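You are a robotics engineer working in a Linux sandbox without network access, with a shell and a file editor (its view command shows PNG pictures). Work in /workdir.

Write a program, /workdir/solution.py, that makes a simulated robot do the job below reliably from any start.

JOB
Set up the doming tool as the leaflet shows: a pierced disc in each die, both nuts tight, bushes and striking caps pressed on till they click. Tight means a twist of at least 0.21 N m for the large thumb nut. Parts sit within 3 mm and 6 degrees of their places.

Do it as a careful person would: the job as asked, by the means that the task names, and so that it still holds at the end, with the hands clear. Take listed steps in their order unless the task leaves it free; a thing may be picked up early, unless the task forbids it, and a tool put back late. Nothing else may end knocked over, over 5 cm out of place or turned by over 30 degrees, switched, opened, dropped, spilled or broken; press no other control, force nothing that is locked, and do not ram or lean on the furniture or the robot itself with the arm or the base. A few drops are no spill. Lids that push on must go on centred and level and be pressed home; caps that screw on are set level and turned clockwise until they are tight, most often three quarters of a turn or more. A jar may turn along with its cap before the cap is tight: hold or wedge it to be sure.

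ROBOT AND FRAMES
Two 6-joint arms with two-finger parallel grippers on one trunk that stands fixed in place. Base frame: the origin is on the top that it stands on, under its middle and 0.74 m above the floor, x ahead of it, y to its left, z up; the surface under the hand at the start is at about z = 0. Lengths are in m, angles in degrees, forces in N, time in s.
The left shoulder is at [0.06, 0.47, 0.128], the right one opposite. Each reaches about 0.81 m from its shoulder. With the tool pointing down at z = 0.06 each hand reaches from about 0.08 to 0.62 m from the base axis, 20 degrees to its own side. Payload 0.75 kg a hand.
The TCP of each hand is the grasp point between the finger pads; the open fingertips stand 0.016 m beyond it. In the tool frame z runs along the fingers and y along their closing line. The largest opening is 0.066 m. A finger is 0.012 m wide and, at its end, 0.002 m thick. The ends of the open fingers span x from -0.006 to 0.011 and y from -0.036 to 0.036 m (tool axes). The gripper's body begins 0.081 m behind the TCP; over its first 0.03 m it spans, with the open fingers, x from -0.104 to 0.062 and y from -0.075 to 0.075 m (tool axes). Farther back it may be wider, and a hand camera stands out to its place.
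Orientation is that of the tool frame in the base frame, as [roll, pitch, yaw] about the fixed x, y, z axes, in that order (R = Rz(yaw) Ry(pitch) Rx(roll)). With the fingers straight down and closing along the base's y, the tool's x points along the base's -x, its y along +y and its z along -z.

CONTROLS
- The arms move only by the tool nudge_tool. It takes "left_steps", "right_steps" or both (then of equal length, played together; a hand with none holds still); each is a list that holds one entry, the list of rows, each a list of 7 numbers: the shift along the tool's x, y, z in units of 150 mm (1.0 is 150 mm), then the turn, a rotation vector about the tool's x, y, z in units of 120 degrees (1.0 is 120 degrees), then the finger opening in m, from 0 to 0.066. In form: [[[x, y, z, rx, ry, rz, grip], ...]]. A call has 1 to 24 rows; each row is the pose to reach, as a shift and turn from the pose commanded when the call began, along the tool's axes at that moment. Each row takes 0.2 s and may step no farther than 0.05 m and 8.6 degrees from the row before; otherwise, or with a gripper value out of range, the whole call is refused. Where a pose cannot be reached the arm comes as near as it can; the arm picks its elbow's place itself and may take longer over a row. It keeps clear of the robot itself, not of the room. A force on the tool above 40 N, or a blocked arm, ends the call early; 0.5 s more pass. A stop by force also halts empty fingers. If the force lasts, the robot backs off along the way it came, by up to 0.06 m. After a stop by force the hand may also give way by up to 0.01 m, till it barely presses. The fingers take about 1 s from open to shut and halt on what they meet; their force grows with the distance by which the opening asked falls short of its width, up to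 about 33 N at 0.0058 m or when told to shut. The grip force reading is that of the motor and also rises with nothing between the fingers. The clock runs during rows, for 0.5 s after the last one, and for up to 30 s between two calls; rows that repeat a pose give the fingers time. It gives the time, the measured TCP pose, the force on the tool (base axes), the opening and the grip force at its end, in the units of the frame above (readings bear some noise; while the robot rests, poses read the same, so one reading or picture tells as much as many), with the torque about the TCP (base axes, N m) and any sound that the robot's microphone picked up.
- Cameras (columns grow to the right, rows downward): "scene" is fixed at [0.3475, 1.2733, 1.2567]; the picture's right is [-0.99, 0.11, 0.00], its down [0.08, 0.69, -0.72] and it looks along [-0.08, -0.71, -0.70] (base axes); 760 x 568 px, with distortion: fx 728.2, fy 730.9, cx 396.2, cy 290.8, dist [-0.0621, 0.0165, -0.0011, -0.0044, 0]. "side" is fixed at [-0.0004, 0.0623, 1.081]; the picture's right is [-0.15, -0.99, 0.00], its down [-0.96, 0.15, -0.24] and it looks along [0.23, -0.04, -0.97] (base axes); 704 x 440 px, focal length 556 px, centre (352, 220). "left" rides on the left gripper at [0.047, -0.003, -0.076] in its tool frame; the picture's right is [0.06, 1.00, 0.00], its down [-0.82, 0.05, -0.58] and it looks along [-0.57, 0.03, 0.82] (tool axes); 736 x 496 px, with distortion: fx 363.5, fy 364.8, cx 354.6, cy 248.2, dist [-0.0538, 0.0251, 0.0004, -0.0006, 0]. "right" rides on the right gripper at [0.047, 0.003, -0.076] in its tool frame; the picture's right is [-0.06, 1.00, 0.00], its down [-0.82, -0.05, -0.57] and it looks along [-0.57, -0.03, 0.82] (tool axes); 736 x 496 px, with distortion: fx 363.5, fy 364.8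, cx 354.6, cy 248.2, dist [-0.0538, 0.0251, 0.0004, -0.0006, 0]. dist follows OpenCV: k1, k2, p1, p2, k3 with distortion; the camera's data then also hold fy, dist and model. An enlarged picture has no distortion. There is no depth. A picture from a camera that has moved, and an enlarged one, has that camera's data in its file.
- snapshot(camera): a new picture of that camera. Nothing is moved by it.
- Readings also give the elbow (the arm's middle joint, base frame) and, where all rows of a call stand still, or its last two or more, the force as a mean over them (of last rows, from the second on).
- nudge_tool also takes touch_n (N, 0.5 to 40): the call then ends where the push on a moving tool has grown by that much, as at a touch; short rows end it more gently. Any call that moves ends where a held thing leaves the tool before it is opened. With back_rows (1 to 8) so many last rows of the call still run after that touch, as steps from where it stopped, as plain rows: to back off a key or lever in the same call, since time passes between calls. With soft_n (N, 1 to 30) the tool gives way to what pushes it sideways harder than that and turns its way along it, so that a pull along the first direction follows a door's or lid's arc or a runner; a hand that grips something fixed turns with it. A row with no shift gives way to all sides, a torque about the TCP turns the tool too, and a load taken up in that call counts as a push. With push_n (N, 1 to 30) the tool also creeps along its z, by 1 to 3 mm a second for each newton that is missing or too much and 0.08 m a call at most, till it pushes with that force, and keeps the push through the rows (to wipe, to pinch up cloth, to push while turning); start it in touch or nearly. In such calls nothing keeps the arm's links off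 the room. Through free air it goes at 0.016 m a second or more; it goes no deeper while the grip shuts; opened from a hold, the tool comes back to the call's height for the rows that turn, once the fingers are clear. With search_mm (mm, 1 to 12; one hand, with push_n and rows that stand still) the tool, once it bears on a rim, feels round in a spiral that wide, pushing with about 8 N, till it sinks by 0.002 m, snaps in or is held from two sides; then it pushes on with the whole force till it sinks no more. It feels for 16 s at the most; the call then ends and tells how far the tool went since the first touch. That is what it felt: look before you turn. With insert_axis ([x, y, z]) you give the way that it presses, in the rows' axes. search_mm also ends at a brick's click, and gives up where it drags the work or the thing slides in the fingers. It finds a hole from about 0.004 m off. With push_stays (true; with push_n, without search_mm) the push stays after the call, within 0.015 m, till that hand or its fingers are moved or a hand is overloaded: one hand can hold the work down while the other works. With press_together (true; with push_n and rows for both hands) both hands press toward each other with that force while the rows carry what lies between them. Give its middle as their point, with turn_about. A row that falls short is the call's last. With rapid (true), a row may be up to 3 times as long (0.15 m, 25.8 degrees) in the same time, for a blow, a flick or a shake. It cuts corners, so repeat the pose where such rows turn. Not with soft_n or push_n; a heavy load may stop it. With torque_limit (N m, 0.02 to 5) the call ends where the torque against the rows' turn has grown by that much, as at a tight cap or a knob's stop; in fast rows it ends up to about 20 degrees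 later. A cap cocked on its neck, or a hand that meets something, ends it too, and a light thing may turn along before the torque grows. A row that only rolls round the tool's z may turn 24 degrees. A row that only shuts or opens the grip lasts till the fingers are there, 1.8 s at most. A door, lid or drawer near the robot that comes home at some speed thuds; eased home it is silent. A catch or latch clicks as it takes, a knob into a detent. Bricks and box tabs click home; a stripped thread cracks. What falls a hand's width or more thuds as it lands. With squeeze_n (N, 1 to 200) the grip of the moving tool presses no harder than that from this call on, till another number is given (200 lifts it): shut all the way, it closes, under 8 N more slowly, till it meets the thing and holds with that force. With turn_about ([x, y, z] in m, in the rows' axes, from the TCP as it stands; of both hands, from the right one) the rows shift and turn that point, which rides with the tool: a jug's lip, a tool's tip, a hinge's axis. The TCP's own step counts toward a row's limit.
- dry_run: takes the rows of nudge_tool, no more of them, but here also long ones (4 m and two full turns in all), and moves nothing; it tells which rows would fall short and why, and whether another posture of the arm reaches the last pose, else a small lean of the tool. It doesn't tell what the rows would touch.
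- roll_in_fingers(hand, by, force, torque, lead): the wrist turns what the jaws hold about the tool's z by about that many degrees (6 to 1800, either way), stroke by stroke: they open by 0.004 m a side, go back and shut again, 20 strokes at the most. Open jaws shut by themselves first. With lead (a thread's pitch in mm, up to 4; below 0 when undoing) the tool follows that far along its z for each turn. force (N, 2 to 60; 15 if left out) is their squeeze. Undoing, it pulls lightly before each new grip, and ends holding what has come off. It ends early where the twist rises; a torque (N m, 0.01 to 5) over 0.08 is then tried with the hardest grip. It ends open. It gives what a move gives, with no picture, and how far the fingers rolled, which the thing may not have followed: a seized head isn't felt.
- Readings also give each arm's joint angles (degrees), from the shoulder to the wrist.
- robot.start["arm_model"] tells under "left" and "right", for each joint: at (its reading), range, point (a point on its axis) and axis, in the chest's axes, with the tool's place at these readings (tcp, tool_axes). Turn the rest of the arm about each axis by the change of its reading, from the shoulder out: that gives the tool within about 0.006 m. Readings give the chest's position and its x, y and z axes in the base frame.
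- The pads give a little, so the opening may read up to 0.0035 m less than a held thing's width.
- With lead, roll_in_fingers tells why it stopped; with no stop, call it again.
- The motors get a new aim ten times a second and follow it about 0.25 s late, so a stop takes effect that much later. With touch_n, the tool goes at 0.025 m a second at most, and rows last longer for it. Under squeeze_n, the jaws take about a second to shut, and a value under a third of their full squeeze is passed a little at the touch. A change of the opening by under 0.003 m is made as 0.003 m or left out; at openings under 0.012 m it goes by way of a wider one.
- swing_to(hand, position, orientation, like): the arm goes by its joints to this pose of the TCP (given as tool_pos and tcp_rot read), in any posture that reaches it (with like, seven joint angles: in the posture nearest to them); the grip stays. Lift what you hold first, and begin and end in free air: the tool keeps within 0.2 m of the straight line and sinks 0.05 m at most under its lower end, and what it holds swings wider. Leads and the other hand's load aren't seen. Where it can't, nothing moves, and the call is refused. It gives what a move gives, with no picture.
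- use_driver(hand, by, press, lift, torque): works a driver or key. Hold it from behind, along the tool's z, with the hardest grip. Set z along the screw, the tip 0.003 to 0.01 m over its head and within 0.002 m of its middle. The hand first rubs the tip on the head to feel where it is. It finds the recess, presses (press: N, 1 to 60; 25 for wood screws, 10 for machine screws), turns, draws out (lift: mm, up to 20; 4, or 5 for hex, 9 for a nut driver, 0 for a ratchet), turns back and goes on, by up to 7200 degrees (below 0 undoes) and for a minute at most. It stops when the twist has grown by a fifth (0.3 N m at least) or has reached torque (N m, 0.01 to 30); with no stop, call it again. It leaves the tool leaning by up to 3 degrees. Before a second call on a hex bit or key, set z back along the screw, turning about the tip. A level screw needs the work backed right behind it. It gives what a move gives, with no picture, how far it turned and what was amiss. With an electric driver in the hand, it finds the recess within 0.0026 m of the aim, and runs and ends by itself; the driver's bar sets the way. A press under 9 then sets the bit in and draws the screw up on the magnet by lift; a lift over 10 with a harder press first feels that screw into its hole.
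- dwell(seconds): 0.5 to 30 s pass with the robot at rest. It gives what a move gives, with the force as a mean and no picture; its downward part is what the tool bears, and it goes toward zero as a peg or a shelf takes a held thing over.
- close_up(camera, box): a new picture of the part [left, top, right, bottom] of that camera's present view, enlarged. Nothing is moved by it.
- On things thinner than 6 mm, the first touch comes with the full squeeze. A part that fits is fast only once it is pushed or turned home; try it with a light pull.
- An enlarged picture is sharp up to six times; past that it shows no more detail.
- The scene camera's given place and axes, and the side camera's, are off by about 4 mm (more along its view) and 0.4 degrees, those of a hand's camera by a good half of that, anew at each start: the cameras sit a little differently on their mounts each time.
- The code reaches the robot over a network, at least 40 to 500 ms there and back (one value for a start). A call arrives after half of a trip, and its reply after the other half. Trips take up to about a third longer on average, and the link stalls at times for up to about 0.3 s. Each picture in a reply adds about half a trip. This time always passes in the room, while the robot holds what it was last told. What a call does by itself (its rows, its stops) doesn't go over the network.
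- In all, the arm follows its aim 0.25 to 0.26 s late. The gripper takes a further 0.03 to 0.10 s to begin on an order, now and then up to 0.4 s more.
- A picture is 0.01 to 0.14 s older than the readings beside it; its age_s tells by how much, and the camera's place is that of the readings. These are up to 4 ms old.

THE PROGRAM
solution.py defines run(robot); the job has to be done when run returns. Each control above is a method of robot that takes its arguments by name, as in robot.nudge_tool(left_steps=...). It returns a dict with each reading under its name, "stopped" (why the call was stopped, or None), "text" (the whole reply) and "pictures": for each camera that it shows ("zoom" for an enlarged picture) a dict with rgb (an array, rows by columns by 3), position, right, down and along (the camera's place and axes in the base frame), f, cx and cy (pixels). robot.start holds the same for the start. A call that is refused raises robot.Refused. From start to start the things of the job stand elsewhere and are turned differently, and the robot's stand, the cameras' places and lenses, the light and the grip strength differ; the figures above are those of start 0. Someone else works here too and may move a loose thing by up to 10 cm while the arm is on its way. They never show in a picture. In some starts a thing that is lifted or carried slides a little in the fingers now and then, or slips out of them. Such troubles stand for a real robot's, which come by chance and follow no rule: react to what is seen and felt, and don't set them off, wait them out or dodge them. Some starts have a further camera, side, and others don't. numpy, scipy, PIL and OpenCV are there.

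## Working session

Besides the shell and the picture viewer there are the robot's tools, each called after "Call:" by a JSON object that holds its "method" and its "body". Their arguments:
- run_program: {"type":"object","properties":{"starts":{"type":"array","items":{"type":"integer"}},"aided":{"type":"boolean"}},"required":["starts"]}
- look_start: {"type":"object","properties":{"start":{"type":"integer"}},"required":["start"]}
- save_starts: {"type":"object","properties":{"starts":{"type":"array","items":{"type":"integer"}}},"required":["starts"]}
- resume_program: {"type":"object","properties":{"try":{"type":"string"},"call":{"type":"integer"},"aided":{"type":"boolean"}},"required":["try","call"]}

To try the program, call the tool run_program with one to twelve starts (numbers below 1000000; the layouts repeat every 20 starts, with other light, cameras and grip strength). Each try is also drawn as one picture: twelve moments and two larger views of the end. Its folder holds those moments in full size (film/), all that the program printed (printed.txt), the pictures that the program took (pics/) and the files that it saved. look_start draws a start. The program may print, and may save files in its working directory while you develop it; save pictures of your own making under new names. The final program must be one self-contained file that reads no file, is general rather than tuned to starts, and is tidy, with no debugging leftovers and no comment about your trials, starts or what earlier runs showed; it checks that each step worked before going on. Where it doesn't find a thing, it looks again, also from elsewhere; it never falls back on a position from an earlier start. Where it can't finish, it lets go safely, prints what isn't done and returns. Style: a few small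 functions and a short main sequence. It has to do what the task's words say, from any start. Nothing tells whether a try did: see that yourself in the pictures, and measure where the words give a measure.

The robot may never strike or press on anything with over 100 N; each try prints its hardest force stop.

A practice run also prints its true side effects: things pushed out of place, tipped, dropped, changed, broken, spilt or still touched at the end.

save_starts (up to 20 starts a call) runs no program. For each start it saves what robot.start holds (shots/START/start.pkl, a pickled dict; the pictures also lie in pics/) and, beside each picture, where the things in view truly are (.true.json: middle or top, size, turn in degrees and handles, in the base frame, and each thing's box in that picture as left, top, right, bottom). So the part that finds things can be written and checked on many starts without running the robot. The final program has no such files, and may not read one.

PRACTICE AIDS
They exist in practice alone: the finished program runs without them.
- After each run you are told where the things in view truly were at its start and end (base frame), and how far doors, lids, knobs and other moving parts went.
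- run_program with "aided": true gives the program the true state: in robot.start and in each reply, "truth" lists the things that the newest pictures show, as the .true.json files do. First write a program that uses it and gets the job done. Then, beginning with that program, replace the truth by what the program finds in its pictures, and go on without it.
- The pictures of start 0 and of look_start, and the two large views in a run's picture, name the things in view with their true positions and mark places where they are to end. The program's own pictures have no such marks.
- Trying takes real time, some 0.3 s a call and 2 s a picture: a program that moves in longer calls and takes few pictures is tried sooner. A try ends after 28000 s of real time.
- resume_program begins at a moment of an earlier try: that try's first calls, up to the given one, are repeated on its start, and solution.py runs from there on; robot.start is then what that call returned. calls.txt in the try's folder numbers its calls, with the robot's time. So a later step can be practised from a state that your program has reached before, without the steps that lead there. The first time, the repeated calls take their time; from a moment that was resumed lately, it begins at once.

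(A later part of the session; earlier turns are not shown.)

```bash
cd /workdir && cat src/10_geometry.py src/20_arm.py src/30_shapes.py
```

```text
from collections import namedtuple
from contextlib import suppress
from copy import copy
from functools import cached_property
from itertools import product

import cv2
import numpy as np
from numpy.linalg import inv, norm
from scipy.ndimage import gaussian_filter, maximum_filter
from scipy.spatial.transform import Rotation

MM = 0.001
DEG = np.pi / 180
X, Y, Z = np.eye(3)
ORIGIN = np.zeros(3)
LEVEL = np.eye(3)


# ---------------------------------------------------------------- geometry

def unit(v):
    return v / np.maximum(norm(v, axis=-1, keepdims=True), 1e-12)


def turn(vector):
    """Rotation matrix of a rotation vector (or of an array of them)."""
    return Rotation.from_rotvec(vector).as_matrix()


def turn_vector(rotation):
    return Rotation.from_matrix(rotation).as_rotvec()


def pose(rotation=LEVEL, position=ORIGIN):
    result = np.eye(4)
    result[:3, :3], result[:3, 3] = rotation, position
    return result


def apply(frame, points):
    return points @ frame[:3, :3].T + frame[:3, 3]


def shifted(frame, offset):
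    return pose(position=offset) @ frame


def nudged(frame, twist):
    """The frame shifted by twist[:3] and turned about its own origin by twist[3:]."""
    return pose(turn(twist[3:]) @ frame[:3, :3], frame[:3, 3] + twist[:3])


def tilt(frame):
    """The angle between a frame's z axis and the vertical."""
    return np.arccos(min(1, abs(frame[2, 2])))


def hand_axes(heading, pitch=0.0):
    """Fingers down, hand camera looking toward `heading`, tips swung that way by `pitch`."""
    return turn(heading * Z) @ turn((np.pi - pitch) * Y)
# ---------------------------------------------------------------- arms

UPPER_ARM, FOREARM, HAND_LENGTH = np.array([0.05955, 0, 0.3]), 0.3, 0.2
JOINT_LOW = np.array([-170, -100, 27, -150, 15, -166]) * DEG
JOINT_HIGH = np.array([170, 66, 172, 150, 120, 166]) * DEG
STIFFNESS = np.array([43, 252, 249, 10.4, 37, 10.4])
SLACK = np.array([0.31, 0.12, 0.46, 0.13, 0.12, 0.3]) * DEG
STRETCHED = 55 * DEG
WIDE_OPEN = 0.066


class Setback(Exception):
    """A step went wrong in a way that calls for a new look and a new try."""


class Arm:
    """One arm. Poses are true ones: `offset` holds what the joints truly have beyond their readings."""

    def __init__(self, robot, side):
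        self.robot, self.side, self.sign = robot, side, 1 if side == "left" else -1
        self.shoulder = np.add(robot.start["arm_model"][side]["point"][1], robot.start["chest position"])
        self.offset = np.zeros(6)
        self.grip, self.load, self.heard = WIDE_OPEN, 0, ""
        self.take(robot.start)
        self.forget_aim()
        self.given_mount = inv(self.forward(self.joints)) @ camera_pose(robot.start["pictures"][side])
        self.mount = self.given_mount

    def frames(self, q):
        """Axis and place of each joint, and the tool's pose."""
        rotation, place, axes, places = LEVEL, self.shoulder, [], []
        links = ORIGIN, UPPER_ARM, FOREARM * X, ORIGIN, ORIGIN, HAND_LENGTH * X
        turns = turn(np.array([Z, Y, Y, X, Y, X]) * (q - [0, 0, np.pi / 2, 0, 0, 0])[:, None])
        for axis, step, link in zip((Z, Y, Y, X, Y, X), turns, links):
            axes.append(rotation @ axis)
            places.append(place)
            rotation = rotation @ step
            place = place + rotation @ link
        return np.array(axes), np.array(places), pose(rotation @ [Z, Y, -X], place)

    def forward(self, q):
        return self.frames(q)[2]

    def inverse(self, tool):
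        """Joint angles for a tool pose, elbow up; the arm is stretched out where it can't reach."""
        wrist = tool[:3, 3] - HAND_LENGTH * tool[:3, 2] - self.shoulder
        upper, span = norm(UPPER_ARM), norm(wrist)
        corner = np.arccos(np.clip((span ** 2 - upper ** 2 - FOREARM ** 2) / (2 * upper * FOREARM), -1, 1))
        rise = np.arcsin(wrist[2] / span) + np.arctan2(FOREARM * np.sin(corner), upper + FOREARM * np.cos(corner))
        bend, azimuth = np.arctan2(UPPER_ARM[0], UPPER_ARM[2]), np.arctan2(wrist[1], wrist[0])
        w = (turn(azimuth * Z) @ turn((corner - rise) * Y)).T @ tool[:3, :3] @ [-Z, Y, X]
        return np.array([azimuth, np.pi / 2 - rise - bend, corner + bend, np.arctan2(w[1, 0], -w[2, 0]),
                         np.arccos(np.clip(w[0, 0], -1, 1)), np.arctan2(w[0, 1], w[0, 2])])

    def margin(self, tool):
        """How far the joints are from the ends of their useful range at this pose."""
        q = self.inverse(tool)
        return min((q - JOINT_LOW).min(), (JOINT_HIGH - q).min())

    def sag(self, q, push=ORIGIN):
        """How far the aim must lead the joints to bear the arm's weight and load, and to give this push."""
        axes, places, tool = self.frames(q)
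        torque, push = np.zeros(6), push + self.load * Z
        for joints, point, force in ((2, places[2], 5.2 * Z), (3, places[3], 4.0 * Z),
                                     (6, apply(tool, np.array([0, 0, -0.13])), 4.5 * Z), (6, tool[:3, 3], push)):
            torque[:joints] += (axes * np.cross(point - places, force)).sum(1)[:joints]
        return torque / STIFFNESS

    def take(self, reply):
        axes = Rotation.from_euler("xyz", reply[self.side + "_tcp_rot"], degrees=True).as_matrix()
        self.joints = self.inverse(pose(axes, reply[self.side + "_tool_pos"]))
        self.opening, self.stopped = reply[self.side + "_opening"], reply.get("stopped") or ""
        self.force, self.torque = np.array(reply[self.side + "_ft_force"]), np.array(reply[self.side + "_torque"])
        self.heard += str(reply.get("heard", ""))

    def forget_aim(self):
        """Guess the motors' aim anew, after the robot has moved it by itself."""
        self.aim = self.joints + self.sag(self.joints)

    @property
    def tool(self):
        return self.forward(self.joints + self.offset)

    def path(self, start, goal, step):
        """Joint readings along a straight line, with the wrist turning the way its joints allow."""
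        q0, q1 = self.inverse(start), self.inverse(goal)
        swing = max(abs(q1 - q0)[3:].max(), norm(turn_vector(goal[:3, :3] @ start[:3, :3].T)))
        count = int(max(norm(goal[:3, 3] - start[:3, 3]) / step, swing / (7 * DEG))) + 1
        return [self.inverse(pose(self.forward(q0 + t * (q1 - q0))[:3, :3], (1 - t) * start[:3, 3] + t * goal[:3, 3]))
                - self.offset for t in np.arange(1, count + 1) / count]

    def slack(self, q):
        """How far the aim must lead each joint to overcome its friction."""
        return SLACK + abs(self.sag(q)) * [0, 0.49, 0, 0, 0, 0]

    def move(self, *goals, step=0.04, push=ORIGIN, free=True):
        """Go through these poses, leading each joint by its sag and friction."""
        aims, before, last, start = [], self.joints, self.joints, self.tool
        lead = np.clip((self.aim - before - self.sag(before)) / self.slack(before), -1, 1)
        for goal in goals:
            for q in self.path(start, goal, step):
                moving = abs(q - last) > 0.04 * DEG
                lead, last = np.where(moving, np.sign(q - last), lead), np.where(moving, q, last)
                aims.append(q + self.sag(q, push) + lead * self.slack(q))
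            start = goal
        self.send(aims + aims[-1:])
        if free:
            resting, slack = self.joints + self.sag(self.joints), self.slack(self.joints)
            slid = lead * (self.joints - before) > 0.15 * DEG
            self.aim += 0.6 * slid * (resting + lead * slack - self.aim)
            self.aim = np.clip(self.aim, resting - slack, resting + slack)

    def creep(self, place, point=ORIGIN, free=True):
        """Lower a point that rides with the tool to a place. The wrist, which has least friction, steers sideways."""
        q = self.inverse(shifted(self.tool, min(0, (place - apply(self.tool, point))[2]) * Z))
        axes, places, tool = self.frames(q)
        levers = np.cross(axes, apply(tool, point) - places)[3:5, :2]
        q[3:5] += np.linalg.solve(levers @ levers.T + 1e-4 * np.eye(2), levers @ (place - apply(tool, point))[:2])
        self.move(self.forward(q), step=0.004, free=free)

    def settle(self, place, point=ORIGIN, tolerance=0.7 * MM):
        """Creep till the point is that near to the place; halfway at first, as the joints may slip too far."""
        for _ in range(5):
            error = apply(self.tool, point) - place
            if norm(error[:2]) < tolerance and error[2] < tolerance:
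                break
            self.creep(place + (error[2] > 5 * MM) * min(error[2] / 2, 4 * MM) * Z, point)

    def look(self):
        reply = self.robot.snapshot(camera=self.side)
        self.heard += str(reply.get("heard", ""))
        return Picture(self, reply["pictures"][self.side])

    def send(self, aims, patience=2, **options):
        """Play joint aims as rows of nudge_tool. Stretched out, the arm's own friction can stop it: then go on."""
        rows = [self.aim]
        for aim in aims:
            change = inv(self.forward(rows[-1])) @ self.forward(aim)
            count = int(max(norm(change[:3, 3]) / 0.047, norm(turn_vector(change[:3, :3])) / (8.2 * DEG))) + 1
            rows += list(np.linspace(rows[-1], aim, count + 1)[1:])
        batch, back = rows[1:25], inv(self.forward(self.aim))
        steps = [back @ self.forward(aim) for aim in batch]
        steps = [np.r_[s[:3, 3] / 0.15, turn_vector(s[:3, :3]) / (120 * DEG), self.grip].tolist() for s in steps]
        try:
            self.play(steps, batch[-1], **options)
            rest = rows[25:]
        except Setback:
            if not patience or "force" not in self.stopped or self.joints[2] > STRETCHED:
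                raise
            rest, patience = rows[norm(np.array(batch) - self.aim, axis=1).argmin() + 1:], patience - 1
        if rest:
            self.send(rest, patience, **options)

    def play(self, steps, aim, **options):
        self.take(self.robot.nudge_tool(**{self.side + "_steps": [steps]}, **options))
        self.aim = aim.copy()
        if self.stopped:
            self.forget_aim()
            if "torque grew" not in self.stopped:
                raise Setback(self.stopped)

    def roll(self, angle, step=22 * DEG, **options):
        """Turn the last joint alone."""
        angles = np.linspace(0, angle, int(abs(angle) / step) + 2)[1:]
        steps = [[0, 0, 0, 0, 0, each / (120 * DEG), self.grip] for each in angles]
        self.play(steps, self.aim + angle * np.eye(6)[5], **options)

    def bear_down(self, force):
        """Press straight down by this much more."""
        change = self.sag(self.joints, -force * Z) - self.sag(self.joints)
        self.send([self.aim + share * change for share in (0.4, 0.7, 1, 1)])

    def set_grip(self, opening, squeeze=200):
        self.grip = float(np.clip(opening, 0, WIDE_OPEN))
        self.send([self.aim], squeeze_n=squeeze)


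def camera_pose(picture):
    axes = np.array([picture["right"], picture["down"], picture["along"]]).T
    return pose(turn(turn_vector(axes)), picture["position"])
# ---------------------------------------------------------------- shapes

class Shape:
    """Turned solids on upright axes, with an optional block and loose lines. Sizes are given in mm."""

    def __init__(self, *profiles, at=(0,), block=None, holes=(), lines=()):
        self.block = None if block is None else np.array([[-block[0] / 2, -block[1] / 2, 0],
                                                          [block[0] / 2, block[1] / 2, block[2]]]) * MM
        self.holes = np.array(holes) * MM
        edges, walls = [straight_edge(*np.array(line) * MM, ORIGIN) for line in lines], []
        for profile, x in zip(profiles, np.array(at) * MM):
            corners = np.array(profile) * MM
            sides = np.roll(corners, -1, 0) - corners
            outward = unit(sides[:, ::-1] * [1, -1])
            walls += [(x, *corner, side[0], side[1] or 1e-5) for corner, side in zip(corners, sides)]
            edges += [round_edge(x, *corner, normal)
                      for corner, normal in zip(corners, unit(outward + np.roll(outward, 1, 0))) if corner[0]]
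        if block:
            corners = self.block[1] * [[1, 1, 1], [-1, 1, 1], [-1, -1, 1], [1, -1, 1]]
            for a, b in zip(corners, np.roll(corners, 1, 0)):
                out = unit((a + b) * [1, 1, 0])
                edges += [straight_edge(a, b, out + Z), straight_edge(a * [1, 1, 0], b * [1, 1, 0], out - Z)]
            edges += [round_edge(x, r, self.block[1, 2], (-1, 1)) for x, r in self.holes]
        self.walls = np.reshape(walls, (-1, 5))
        self.edges = np.concatenate(edges, axis=1)
        low, high = self.edges[0].min(0), self.edges[0].max(0)
        self.height, self.radius = high[2], high[1]
        self.middle, self.extent = (low + high) / 2, norm(high - low) / 2
        if block:
            self.flesh = self.edges[0] * [0.9, 0.9, 0] + self.height * Z
        elif profiles:
            core = (corners + corners.mean(0)) / 2
            self.flesh = np.vstack([round_edge(0, r, z, (0, 0))[0, ::3] for r, z in core])

    def outline(self, eye):
        """Points and directions of the edges and silhouettes that face an eye at this place."""
        edges = [self.edges]
        for x, r, z, _, rise in self.walls[(self.walls[:, 4] > 3 * MM) & (self.walls[:, 3] == 0)]:
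            spread = np.arccos(min(1, r / np.hypot(eye[0] - x, eye[1])))
            for angle in np.arctan2(eye[1], eye[0] - x) + np.array([spread, -spread]):
                out = np.array([np.cos(angle), np.sin(angle), 0])
                edges.append(straight_edge(x * X + r * out + z * Z, x * X + r * out + (z + rise) * Z, out))
        points, tangents, normals = np.concatenate(edges, axis=1)
        seen = ~self.hides(eye, points + 0.15 * MM * normals)
        return points[seen], tangents[seen]

    def hides(self, eye, points):
        """Which of these points the solid hides from the eye."""
        ray = eye - points
        x, r, z, widen, rise = self.walls.T[:, :, None]
        dx, dy, dz = points[:, 0] - x, points[:, 1], points[:, 2] - z
        here, rate = r + widen / rise * dz, widen / rise * ray[:, 2]
        a, b = ray[:, 0] ** 2 + ray[:, 1] ** 2 - rate ** 2, ray[:, 0] * dx + ray[:, 1] * dy - rate * here
        with np.errstate(all="ignore"):
            t = (np.sqrt(b * b - a * (dx * dx + dy * dy - here * here)) * [[[1]], [[-1]]] - b) / a
            covered = ((t > 0) & (t < 1) & (abs((dz + t * ray[:, 2]) / rise - 0.5) < 0.5)).any((0, 1))
            if self.block is not None:
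                t = (self.block[:, None] - points) / ray
                ends = np.array([np.maximum(t.min(0).max(1), 0), np.minimum(t.max(0).min(1), 1)])
                inside, spots = ends[0] < ends[1], (points + ends[..., None] * ray)[..., :2]
                for x, r in self.holes:
                    inside &= norm(spots - [x, 0], axis=-1).max(0) > r
                covered |= inside
        return covered


def straight_edge(a, b, normal):
    count = int(np.clip(norm(b - a) / (2 * MM), 3, 50))
    points = a + (b - a) * (np.arange(count)[:, None] + 0.5) / count
    return np.array(np.broadcast_arrays(points, unit(b - a), unit(normal)))


def round_edge(x, r, z, normal):
    angle = np.linspace(0, 2 * np.pi, int(np.clip(np.pi * r / MM, 14, 64)), endpoint=False)
    out = np.c_[np.cos(angle), np.sin(angle), 0 * angle]
    return np.array([x * X + r * out + z * Z, np.cross(Z, out), normal[0] * out + normal[1] * Z])


def tube(inner, outer, top, bottom=0):
    return [(inner, bottom), (outer, bottom), (outer, top), (inner, top)]


def disc_bars():
    """The ends of a disc's bars: six knots in a ring, each tied to the middle and to four points of the rim."""
    knots = np.array([(-0.5, 11.7), (10.4, 3.9), (11.1, -6.2), (-0.9, -12.4), (-9.6, -5), (-10.6, 5)])
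    angles = np.array([138.5, 102.4, 78.2, 42.6, 15.4, 347.1, 322, 284.9, 261.8, 220, 195, 162.6]) * DEG
    rim = 19.4 * np.c_[np.cos(angles), np.sin(angles)]
    return np.array([(knot, end) for i, knot in enumerate(knots)
                     for end in (knots[i - 1], (0, 0), *np.roll(rim, -2 * i, 0)[:4])])


def bar_edges(bars):
    return [[(*(a + share * (b - a) + side * unit(b - a)[::-1] * [1, -1]), 0.45) for share in (0.15, 0.9)]
            for a, b in bars if b.any() for side in (0.5, -0.5)]


BARS = disc_bars()
RING = [(28.8, 17.2), (34.1, 17.2), (34.1, 23.5), (30.3, 23.5), (28.8, 21)]
POST = [(0, 17.2), (6, 17.2), (6, 67), (4, 67), (4, 90), (3, 91), (0, 91)]
SHAPES = {
    "left board": Shape(block=(250, 220, 9)),
    "right board": Shape(block=(250, 240, 9)),
    "bolster": Shape(RING, RING, POST, POST, at=(36, -36, 98, -98), block=(239.5, 79.2, 17.2)),
    "plate": Shape(block=(228, 57.7, 10), holes=((36, 22.3), (-36, 22.3), (98, 6.3), (-98, 6.3))),
    "die": Shape([(0, 0), (27.9, 0), (27.9, 30), (23, 30), (21.1, 28.3), (18.6, 28.3), (0, 20)]),
    "disc": Shape(tube(19.2, 20.45, 0.9)),
    "sleeve": Shape(tube(6.3, 11.7, 41.6)),
    "washer": Shape([(4.4, 0.5), (11.6, 0.2), (11.6, 4), (5.4, 4), (4.4, 3)]),
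    "nut": Shape(tube(4.4, 14.5, 15)),
    "bush": Shape([(18.5, 0), (21.8, 0), (21.8, 9.2), (26.4, 9.2), (26.4, 21.7), (20.4, 21.7), (18.5, 19.7)]),
    "punch": Shape([(0, 0), (18.05, 5), (18.05, 61.3), (8, 61.7), (8, 68.1), (6.4, 69.7), (0, 69.7)]),
    "cap": Shape([(0, 0), (19, 0), (19, 15.6), (0, 19)]),
    "holder": Shape(tube(18.4, 24.8, 22.6)),
    "disc stand": Shape(tube(0, 11, 14)),
    "washer stand": Shape(tube(0, 7, 10)),
    "sleeve peg": Shape(tube(0, 5, 15)),
    "nut peg": Shape(tube(0, 3, 8)),
}
LATTICE = Shape(tube(19.2, 20.45, 0.9), lines=bar_edges(BARS))
FINGER_EDGE = np.array([[15, 17, -17.2], [8.78, 0.14, 16.8], [-1.13, -0.16, 16], [-13, 3.25, -15]])
FINGER_SHADOWS = (np.array([*FINGER_EDGE, [19.5, 29, -41], [0, 60, -45], [-40, 60, -45], [-28.5, 7.6, -55]]),
                  np.array([[32.5, 5, -52], [32.5, 70, -52], [5, 10, -60], [5, 70, -60]]))


def both_fingers(points, opening):
    """Points given for one finger in mm from its inner face, placed on both fingers at this opening."""
    one = points + [0, opening / MM / 2, 0]
    return one, one * [1, -1, 1]


class Thing:
    def __init__(self, kind, frame):
        self.kind, self.shape, self.frame = kind, SHAPES[kind], frame

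    @property
    def middle(self):
        return apply(self.frame, self.shape.middle)

    @property
    def lowest(self):
        return apply(self.frame, self.shape.edges[0])[:, 2].min()

    @property
    def either_way_up(self):
        return [self.frame, self.frame @ pose(turn(np.pi * X), self.shape.height * Z)]

    @property
    def solid(self):
        """Bodies that enclose it: (frame at the middle, half length, half width, half height, corner radius)."""
        shape, bodies = self.shape, []
        if shape.block is not None:
            bodies.append((shape.block.mean(0), *(shape.block[1] - shape.block.mean(0)), 0))
        for x, r, z, widen, rise in shape.walls[(shape.walls[:, 4] > 0.5 * MM) & (shape.walls[:, 3] >= 0)]:
            bodies.append(([x, 0, z + rise / 2], 0, 0, rise / 2, r + widen))
        return [(self.frame @ pose(position=middle), *sizes) for middle, *sizes in bodies]


class Group:
    """Several things seen as one rigid shape, in the frame of the first."""

    def __init__(self, things):
        self.members = [Thing(thing.kind, inv(things[0].frame) @ thing.frame) for thing in things]
        self.middle = things[0].shape.middle

    def outline(self, eye):
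        edges = []
        for member in self.members:
            points, tangents = member.shape.outline(apply(inv(member.frame), eye))
            points = apply(member.frame, points)
            seen = ~hidden(eye, points, [other for other in self.members if other is not member])
            edges.append([points[seen], tangents[seen] @ member.frame[:3, :3].T])
        return np.concatenate(edges, axis=1)


def hidden(eye, points, things):
    """Which of these points the things hide from the eye."""
    rays, result = unit(points - eye), np.zeros(len(points), bool)
    for thing in things:
        toward = thing.middle - eye
        near = ~result & ((rays @ toward) ** 2 > toward @ toward - thing.shape.extent ** 2)
        if near.any():
            back = inv(thing.frame)
            result[near] = thing.shape.hides(apply(back, eye), apply(back, points[near] - 2 * MM * rays[near]))
    return result


def distance(points, bodies):
    """Distance from each point to the nearest of these bodies; below zero inside one."""
    nearest = np.full(points.shape[:-1], np.inf)
    for frame, length, width, height, radius in bodies:
        local = abs((points - frame[:3, 3]) @ frame[:3, :3]) - [length, width, height]
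        side = corner_distance(local[..., 0], local[..., 1]) - radius
        nearest = np.minimum(nearest, corner_distance(side, local[..., 2]))
    return nearest


def corner_distance(a, b):
    return np.hypot(np.maximum(a, 0), np.maximum(b, 0)) + np.minimum(np.maximum(a, b), 0)
```

```bash
cd /workdir && cat src/40_vision.py src/50_calibrate.py
```

```text
# ---------------------------------------------------------------- pictures

class Picture:
    """A picture of a hand camera, as log brightness and two log colour ratios."""

    def __init__(self, arm, data):
        self.arm, self.opening = arm, arm.opening
        self.joints = arm.inverse(camera_pose(data) @ inv(arm.given_mount))
        self.focal = np.float32([data["f"], data.get("fy", data["f"])])
        self.centre = np.float32([data["cx"], data["cy"]]) - 0.5
        self.lens = data.get("dist", np.zeros(5))
        red, green, blue = cv2.split(np.log(cv2.GaussianBlur(data["rgb"].astype(np.float32), (0, 0), 0.8) + 6))
        self.image = cv2.merge([(red + green + blue) / 3, 2.5 * (red - green), 2 * (blue - green)])
        self.place_camera()
        self.mask_fingers()

    def place_camera(self):
        self.camera = self.arm.forward(self.joints + self.arm.offset) @ self.arm.mount

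    @cached_property
    def edge_tensor(self):
        """For each pixel, the strength and direction of the edge there."""
        smooth = cv2.GaussianBlur(self.image, (0, 0), 1.2)
        gx, gy = cv2.Sobel(smooth, -1, 1, 0) / 8, cv2.Sobel(smooth, -1, 0, 1) / 8
        xx, xy, yy = (cv2.transform(product, np.ones((1, 3))) for product in (gx * gx, gx * gy, gy * gy))
        return cv2.merge([xx, xy, yy]) * (self.clear / (xx + yy + 0.035 ** 2))[..., None]

    def mask_fingers(self):
        self.clear = np.zeros(self.image.shape[:2], np.uint8)
        self.clear[1:-1, 1:-1] = 1
        for finger in (half for shadow in FINGER_SHADOWS for half in both_fingers(shadow, self.opening)):
            corners = apply(inv(self.arm.mount), finger * MM)
            pixels = corners[:, :2] / corners[:, 2:] * self.focal + self.centre
            cv2.fillConvexPoly(self.clear, cv2.convexHull(pixels.astype(np.int32)), 0)
        self.clear = cv2.erode(self.clear, np.ones((7, 7)))

    def unmasked(self):
        """This picture for what lies between the fingers, and so can't be hidden by them."""
        picture = copy(self)
        picture.clear = np.pad(np.ones_like(self.clear[4:-4, 4:-4]), 4)
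        vars(picture).pop("edge_tensor", None)
        return picture

    def without(self, things):
        """The mask of the pixels that show neither the fingers nor these things."""
        clear = self.clear.copy()
        for frame, length, width, height, radius in (body for thing in things for body in thing.solid):
            ring = round_edge(0, radius + MM, 0, (0, 0))[0]
            rim = ring + np.sign(ring) * [length, width, 0]
            corners = apply(inv(self.camera) @ frame, np.vstack([rim - height * Z, rim + height * Z]))
            if corners[:, 2].min() > 0:
                cv2.fillConvexPoly(clear, cv2.convexHull(self.pixels(corners).astype(np.int32)), 0)
        return clear

    def pixels(self, points):
        """Where points in the camera's frame appear; far outside for those that it can't see."""
        depth = np.maximum(points[..., 2], 1e-3)
        a, b = np.clip(points[..., 0] / depth, -1.5, 1.5), np.clip(points[..., 1] / depth, -1.5, 1.5)
        k1, k2, p1, p2, _ = map(float, self.lens)
        square = a * a + b * b
        gain = 1 + square * (k1 + k2 * square) + 2 * (p1 * b + p2 * a)
        return np.stack([a * gain + p2 * square, b * gain + p1 * square], -1) * self.focal + self.centre

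    def in_view(self, points, others=()):
        """Which of these world points the picture shows, past the fingers and these other things."""
        seen = sample(self.clear, self.pixels(apply(inv(self.camera), points))) > 0
        seen[seen] = ~hidden(self.camera[:3, 3], points[seen], others)
        return seen

    def nearness(self, point):
        """How well the picture shows the surroundings of this point."""
        return self.in_view(point + box_of_shifts(20, 10)).mean() / norm(point - self.camera[:3, 3])

    def outline(self, shape, frame, others=()):
        """The edge points, with their directions, that a shape at this pose shows; in the shape's frame."""
        points, tangents = shape.outline(apply(inv(frame), self.camera[:3, 3]))
        seen = self.in_view(apply(frame, points), others)
        return points[seen], tangents[seen]

    def find_edges(self, points, tangents, reach, image=None):
        """Near each point (camera frame), the likeliest edge across its tangent: pixel, normal and strength."""
        pixels = self.pixels(points)
        along = unit(self.pixels(points + 1e-4 * tangents) - pixels)
        normal = along[:, ::-1] * [-1, 1]
        steps = np.arange(-1.5 * reach - 1, 1.5 * reach + 1.1, 0.5)
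        line = pixels[:, None] + steps[:, None] * normal[:, None]
        profile = sum(sample(self.image if image is None else image, line + side * along[:, None])
                      for side in (-1.5, 0, 1.5)) / 3
        slope = norm(np.atleast_3d(profile[:, 2:] - profile[:, :-2]), axis=-1)
        before, at, after = slope[:, :-2], slope[:, 1:-1], slope[:, 2:]
        strength = (at / (at + 0.06)) ** 2 * (at >= after) * (at > before)
        strength *= sample(self.clear, line[:, 2:-2])
        best = np.arange(len(points)), (strength * np.exp(-0.5 * (steps[2:-2] / reach) ** 2)).argmax(1)
        fine = np.clip((before - after)[best] / np.minimum((before - 2 * at + after)[best], -1e-9), -1, 1)
        return pixels + (steps[2:-2][best[1]] + fine / 4)[:, None] * normal, normal, strength[best]

    def edge_score(self, points, tangents, shifts):
        """How many of the points (camera frame) lie on a matching edge, for each shift of them all."""
        a, b = unit(self.pixels(points + 1e-4 * tangents) - self.pixels(points)).T
        weights = np.c_[b * b - a * a / 2, -3 * a * b, a * a - b * b / 2].astype(np.float32)
        values = sample(self.edge_tensor, self.pixels(np.float32(shifts)[:, None] + np.float32(points)))
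        return values.reshape(len(shifts), -1) @ weights.ravel()


def sample(image, pixels):
    flat = pixels.astype(np.float32).reshape(len(pixels), -1, 2)
    values = cv2.remap(image, flat, None, cv2.INTER_LINEAR) if flat.size else np.zeros(0, image.dtype)
    return values.reshape(pixels.shape[:-1] + image.shape[2:])


def refine(sights, frames, size, reaches, images=None):
    """Fit unknowns x (in units of their expected spread) to the edges in pictures.

    sights: (picture, points, tangents); frames(x): for each sight the pose of its points in the camera's frame.
    Returns x and, for each sight, how well each point lies on an edge."""
    x = np.zeros(size)
    start = frames(x)
    rates = np.array([[np.r_[b[:3, 3] - a[:3, 3], turn_vector(b[:3, :3] @ a[:3, :3].T)] / 0.01
                       for a, b in zip(start, frames(0.01 * e))] for e in np.eye(size)]).transpose(1, 2, 0)
    for reach in reaches:
        found = [picture.find_edges(apply(frame, points), tangents @ frame[:3, :3].T, reach, images and images[picture])
                 for (picture, points, tangents), frame in zip(sights, frames(x))]
        for _ in range(2):
            matrix, gradient, fits = np.eye(size), x.copy(), []
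            for (picture, points, _), (edge, normal, strength), frame, rate in zip(sights, found, frames(x), rates):
                seen = apply(frame, points)
                error = ((picture.pixels(seen) - edge) * normal).sum(1)
                pull = np.c_[normal, -(normal * seen[:, :2]).sum(1) / seen[:, 2]] * picture.focal[0] / seen[:, 2:]
                rows = np.c_[pull, np.cross(seen - frame[:3, 3], pull)] @ rate
                weight = strength / (1 + (error / (0.4 * reach)) ** 2) ** 2 / max(1, 0.4 * reach) ** 2
                matrix += rows.T @ (weight[:, None] * rows)
                gradient += rows.T @ (weight * error)
                fits.append(np.minimum(strength / 0.2, 1) * np.exp(-(error / 1.1) ** 4))
            x = x - np.linalg.solve(matrix, gradient)
    return x, fits


def scan(pictures, shape, frame, shifts, others=()):
    """The share of the shape's outline that lies on edges, for each of these world shifts of its pose."""
    total, count = np.zeros(len(shifts)), 20
    for picture in pictures:
        points, tangents = picture.outline(shape, frame, others)
        if len(points):
            view, thin = inv(picture.camera), slice(None, None, 1 + len(points) // 90)
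            seen = view @ frame
            total += picture.edge_score(apply(seen, points[thin]), tangents[thin] @ seen[:3, :3].T,
                                        shifts @ view[:3, :3].T)
            count += len(points[thin])
    return total / count - 0.002 * norm(shifts, axis=1) / MM


def fit(pictures, shape, frame, spread, others=(), reaches=(3, 2, 1.5)):
    """The shape's pose fitted to the pictures' edges, and the share of its outline that then lies on one.

    spread: 6 x n, the twists about the shape's middle by which the pose may be off."""
    sights = [(picture, *picture.outline(shape, frame, others)) for picture in pictures]
    sights = [sight for sight in sights if len(sight[1]) > 5]
    if not sights:
        return frame, 0.0
    views, centred = [inv(sight[0].camera) for sight in sights], frame @ pose(position=shape.middle)

    def placed(x):
        return nudged(centred, spread @ x) @ pose(position=-shape.middle)

    x, fits = refine(sights, lambda x: [view @ placed(x) for view in views], spread.shape[1], reaches)
    fits = np.concatenate(fits)
    return placed(x), fits.sum() / (len(fits) + 15)


def spread(shift, rise, lean, spin=0):
    """Expected errors of a pose: sideways and upward in mm, leaning and spinning in degrees."""
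    return np.diag([shift * MM, shift * MM, rise * MM, lean * DEG, lean * DEG, spin * DEG])


def box_of_shifts(reach, step, rises=(0,)):
    side = np.arange(-reach, reach + step / 2, step)
    return np.stack(np.meshgrid(side, side, rises), -1).reshape(-1, 3) * MM
# ---------------------------------------------------------------- calibration

# Ranges of log brightness, log(R/G) and log(B/G), each relative to the table's.
COLOURS = {
    "left board": [(-0.7, 2), (0.18, 0.5), (-0.42, -0.04)],
    "bolster": [(-1.3, 0.5), (-0.02, 0.18), (0.07, 0.4)],
    "plate": [(-1.3, 2), (-0.2, 0.04), (0.12, 0.5)],
    "die": [(-0.6, 2), (0.03, 0.2), (0.02, 0.22)],
    "disc": [(-0.6, 2), (0.05, 0.28), (-0.1, 0.2)],
    "sleeve": [(-3, 2), (0.74, 3), (-0.4, 0.3)],
    "nut": [(-1.2, 2), (0.03, 0.5), (-1.3, -0.3)],
    "bush": [(-1.5, 2), (0.42, 0.85), (-0.8, -0.24)],
    "cap": [(-1.2, 2), (0.03, 0.46), (-3, -0.42)],
}
COLOURS["right board"] = COLOURS["left board"]
COLOURS["washer"] = COLOURS["punch"] = COLOURS["die"]
FINGERTIP = np.array([4, 0, 16]) * MM
MOUNT_SPREAD = np.repeat([4 * MM, 0.25 * DEG], 3)
OFFSET_SPREAD = np.array([0.3, 1, 1, 4, 3, 4]) * DEG
FLAT_SPREAD = np.array([20 * MM, 20 * MM, 0.2 * MM, 0.05 * DEG, 0.05 * DEG, 8 * DEG])


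def likeness(picture, colours, name):
    """How well pixel values of this picture fit a named colour, from 0 to 1."""
    values = (colours - picture.arm.table_colour) / np.float32([1, 2.5, 2])
    low, high = np.float32(COLOURS[name]).T
    inside = np.minimum(values - low, high - values) / np.float32([0.2, 0.05, 0.05])
    return np.clip(inside.min(-1) + 0.5, 0, 1)


def table_grid(x_range, y_range, z, step):
    return np.stack(np.meshgrid(np.arange(*x_range, step), np.arange(*y_range, step), z, indexing="ij"), -1).squeeze()


def learn_table_colour(arm, pictures):
    """The table is the greenest large thing in view; all colours are judged against it."""
    grid, colours = table_grid((0.1, 0.44), (-0.6, 0.6), 0, 0.005), []
    for picture in pictures:
        pixels = picture.pixels(apply(inv(picture.camera), grid))
        colours.append(sample(picture.image, pixels)[sample(picture.clear, pixels) > 0])
    colours = np.vstack(colours)
    arm.table_colour = np.median(colours[abs(colours[:, 1] - np.percentile(colours[:, 1], 22)) < 0.1], axis=0)


def mosaic(pictures, points, name, hidden=()):
    """The share of the pictures that show this colour at these points, and how many pictures show them at all."""
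    total = count = 0
    for picture in pictures:
        pixels = picture.pixels(apply(inv(picture.camera), points))
        clear = sample(picture.without(hidden), pixels)
        total = total + clear * likeness(picture, sample(picture.image, pixels), name)
        count = count + clear
    return total / np.maximum(count, 1), count


def find_slab(pictures, kind, y_range, headings, z=0.0):
    """Roughly where a large oblong thing lies, by its colour."""
    step, (length, width, height) = 0.004, SHAPES[kind].block[1] * [2, 2, 1]
    grid = table_grid((0.04, 0.56), (y_range[0] - 0.16, y_range[1] + 0.16), z + height, step)
    share, count = mosaic(pictures, grid, kind)
    evidence = ((share - 0.4) * (count > 0)).astype(np.float32)
    a, b = np.mgrid[-38:39, -38:39] * step
    best = []
    for heading in headings:
        along, across = a * np.cos(heading) + b * np.sin(heading), b * np.cos(heading) - a * np.sin(heading)
        beyond = np.maximum(abs(along) - length / 2, abs(across) - width / 2)
        score = cv2.filter2D(evidence, -1, np.float32(2 * (beyond < 0) - 1 * (beyond < 0.016)))[30:-30, 40:-40]
        spot = np.unravel_index(score.argmax(), score.shape)
        best.append((score[spot], heading, *grid[30:-30, 40:-40][spot][:2]))
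    _, heading, x, y = max(best)
    return Thing(kind, pose(turn(heading * Z), [x, y, z]))


def calibrate_mount(arm, pictures):
    """Find where the hand camera truly sits, from the outline of its open fingers."""
    picture, opening = pictures[0], np.mean([each.opening for each in pictures])
    lines = [line for finger in both_fingers(FINGER_EDGE, opening) for line in zip(finger, finger[1:])]
    points, tangents, _ = Shape(lines=lines).edges
    blend = np.log(sum(np.exp(each.image[..., 0]) for each in pictures))
    dark = cv2.GaussianBlur(np.float32(blend < np.median(blend[picture.clear > 0]) - 0.55), (0, 0), 2)
    picture.clear[:] = 1
    for image, reaches in (dark, (40, 24, 12, 6)), (blend, (3, 2, 1.5)):
        x, _ = refine([(picture, points, tangents)], lambda x: [inv(nudged(arm.mount, x * MOUNT_SPREAD))],
                      6, reaches, {picture: image})
        arm.mount = nudged(arm.mount, x * MOUNT_SPREAD)
    for each in pictures:
        each.place_camera()
        each.mask_fingers()


def calibrate_joints(pictures, landmarks, reaches, images=None):
    """Fit the joint offsets, the cameras' turn about the fingertips and the landmarks to all pictures at once."""
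    arms = list(dict.fromkeys(picture.arm for picture in pictures))
    before = [(arm.offset, arm.mount) for arm in arms], [thing.frame for thing in landmarks]
    sights = [(picture, *picture.outline(thing.shape, thing.frame, set(landmarks) - {thing}), thing)
              for picture in pictures for thing in landmarks]
    sights = [sight for sight in sights if len(sight[1]) > 15]

    def place(x):
        for arm, (offset, mount), change in zip(arms, before[0], x[:9 * len(arms)].reshape(-1, 9)):
            arm.offset = offset + change[:6] * OFFSET_SPREAD
            arm.mount = pose(turn(change[6:] * 0.1 * DEG), FINGERTIP) @ shifted(mount, -FINGERTIP)
        for thing, frame, change in zip(landmarks, before[1], x[9 * len(arms):].reshape(-1, 6)):
            thing.frame = nudged(frame, change * FLAT_SPREAD)
        for picture in pictures:
            picture.place_camera()
        return [inv(sight[0].camera) @ sight[3].frame for sight in sights]

    x, fits = refine([sight[:3] for sight in sights], place, 9 * len(arms) + 6 * len(landmarks), reaches, images)
    place(x)
    return np.concatenate(fits).mean()


def calibrate_arm(arm, pictures):
    """Calibrate one arm on the parts board before it and on the bolster, and return these two."""
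    learn_table_colour(arm, pictures)
    calibrate_mount(arm, pictures)
    board = find_slab(pictures, arm.side + " board", np.sort(arm.sign * np.array([0.08, 0.48])),
                      np.arange(-12, 13, 3) * DEG)
    woods = {}
    for picture in pictures:
        wood = cv2.morphologyEx(likeness(picture, picture.image, board.kind), cv2.MORPH_CLOSE, np.ones((31, 31)))
        woods[picture] = cv2.GaussianBlur(cv2.morphologyEx(wood, cv2.MORPH_OPEN, np.ones((9, 9))), (0, 0), 2)
    for reaches in (40, 30), (20, 12, 8):
        calibrate_joints(pictures, [board], reaches, woods)
    calibrate_joints(pictures, [board], (6, 4, 3))
    beside = board.frame[1, 3] - arm.sign * 0.275
    bolster = find_slab(pictures, "bolster", (beside - 0.09, beside + 0.09), np.arange(0, 180, 4) * DEG)
    for reaches in (10, 6), (4, 3):
        calibrate_joints(pictures, [board, bolster], reaches)
    return board, bolster


def join_arms(arms, landmarks, pictures):
    """Swing each arm, with what it has found, about its shoulder till both agree on the bolster's place."""
    (_, left), (_, right) = landmarks
    levers = [np.cross(Z, bolster.middle - arm.shoulder)[:2] for arm, (_, bolster) in zip(arms, landmarks)]
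    swings = np.linalg.solve(np.array(levers).T * [1, -1], (right.middle - left.middle)[:2])
    for arm, things, swing in zip(arms, landmarks, swings):
        arm.offset = arm.offset + swing * np.eye(6)[0]
        for thing in things:
            thing.frame = pose(turn(swing * Z), arm.shoulder) @ shifted(thing.frame, -arm.shoulder)
    for picture in pictures:
        picture.place_camera()
```

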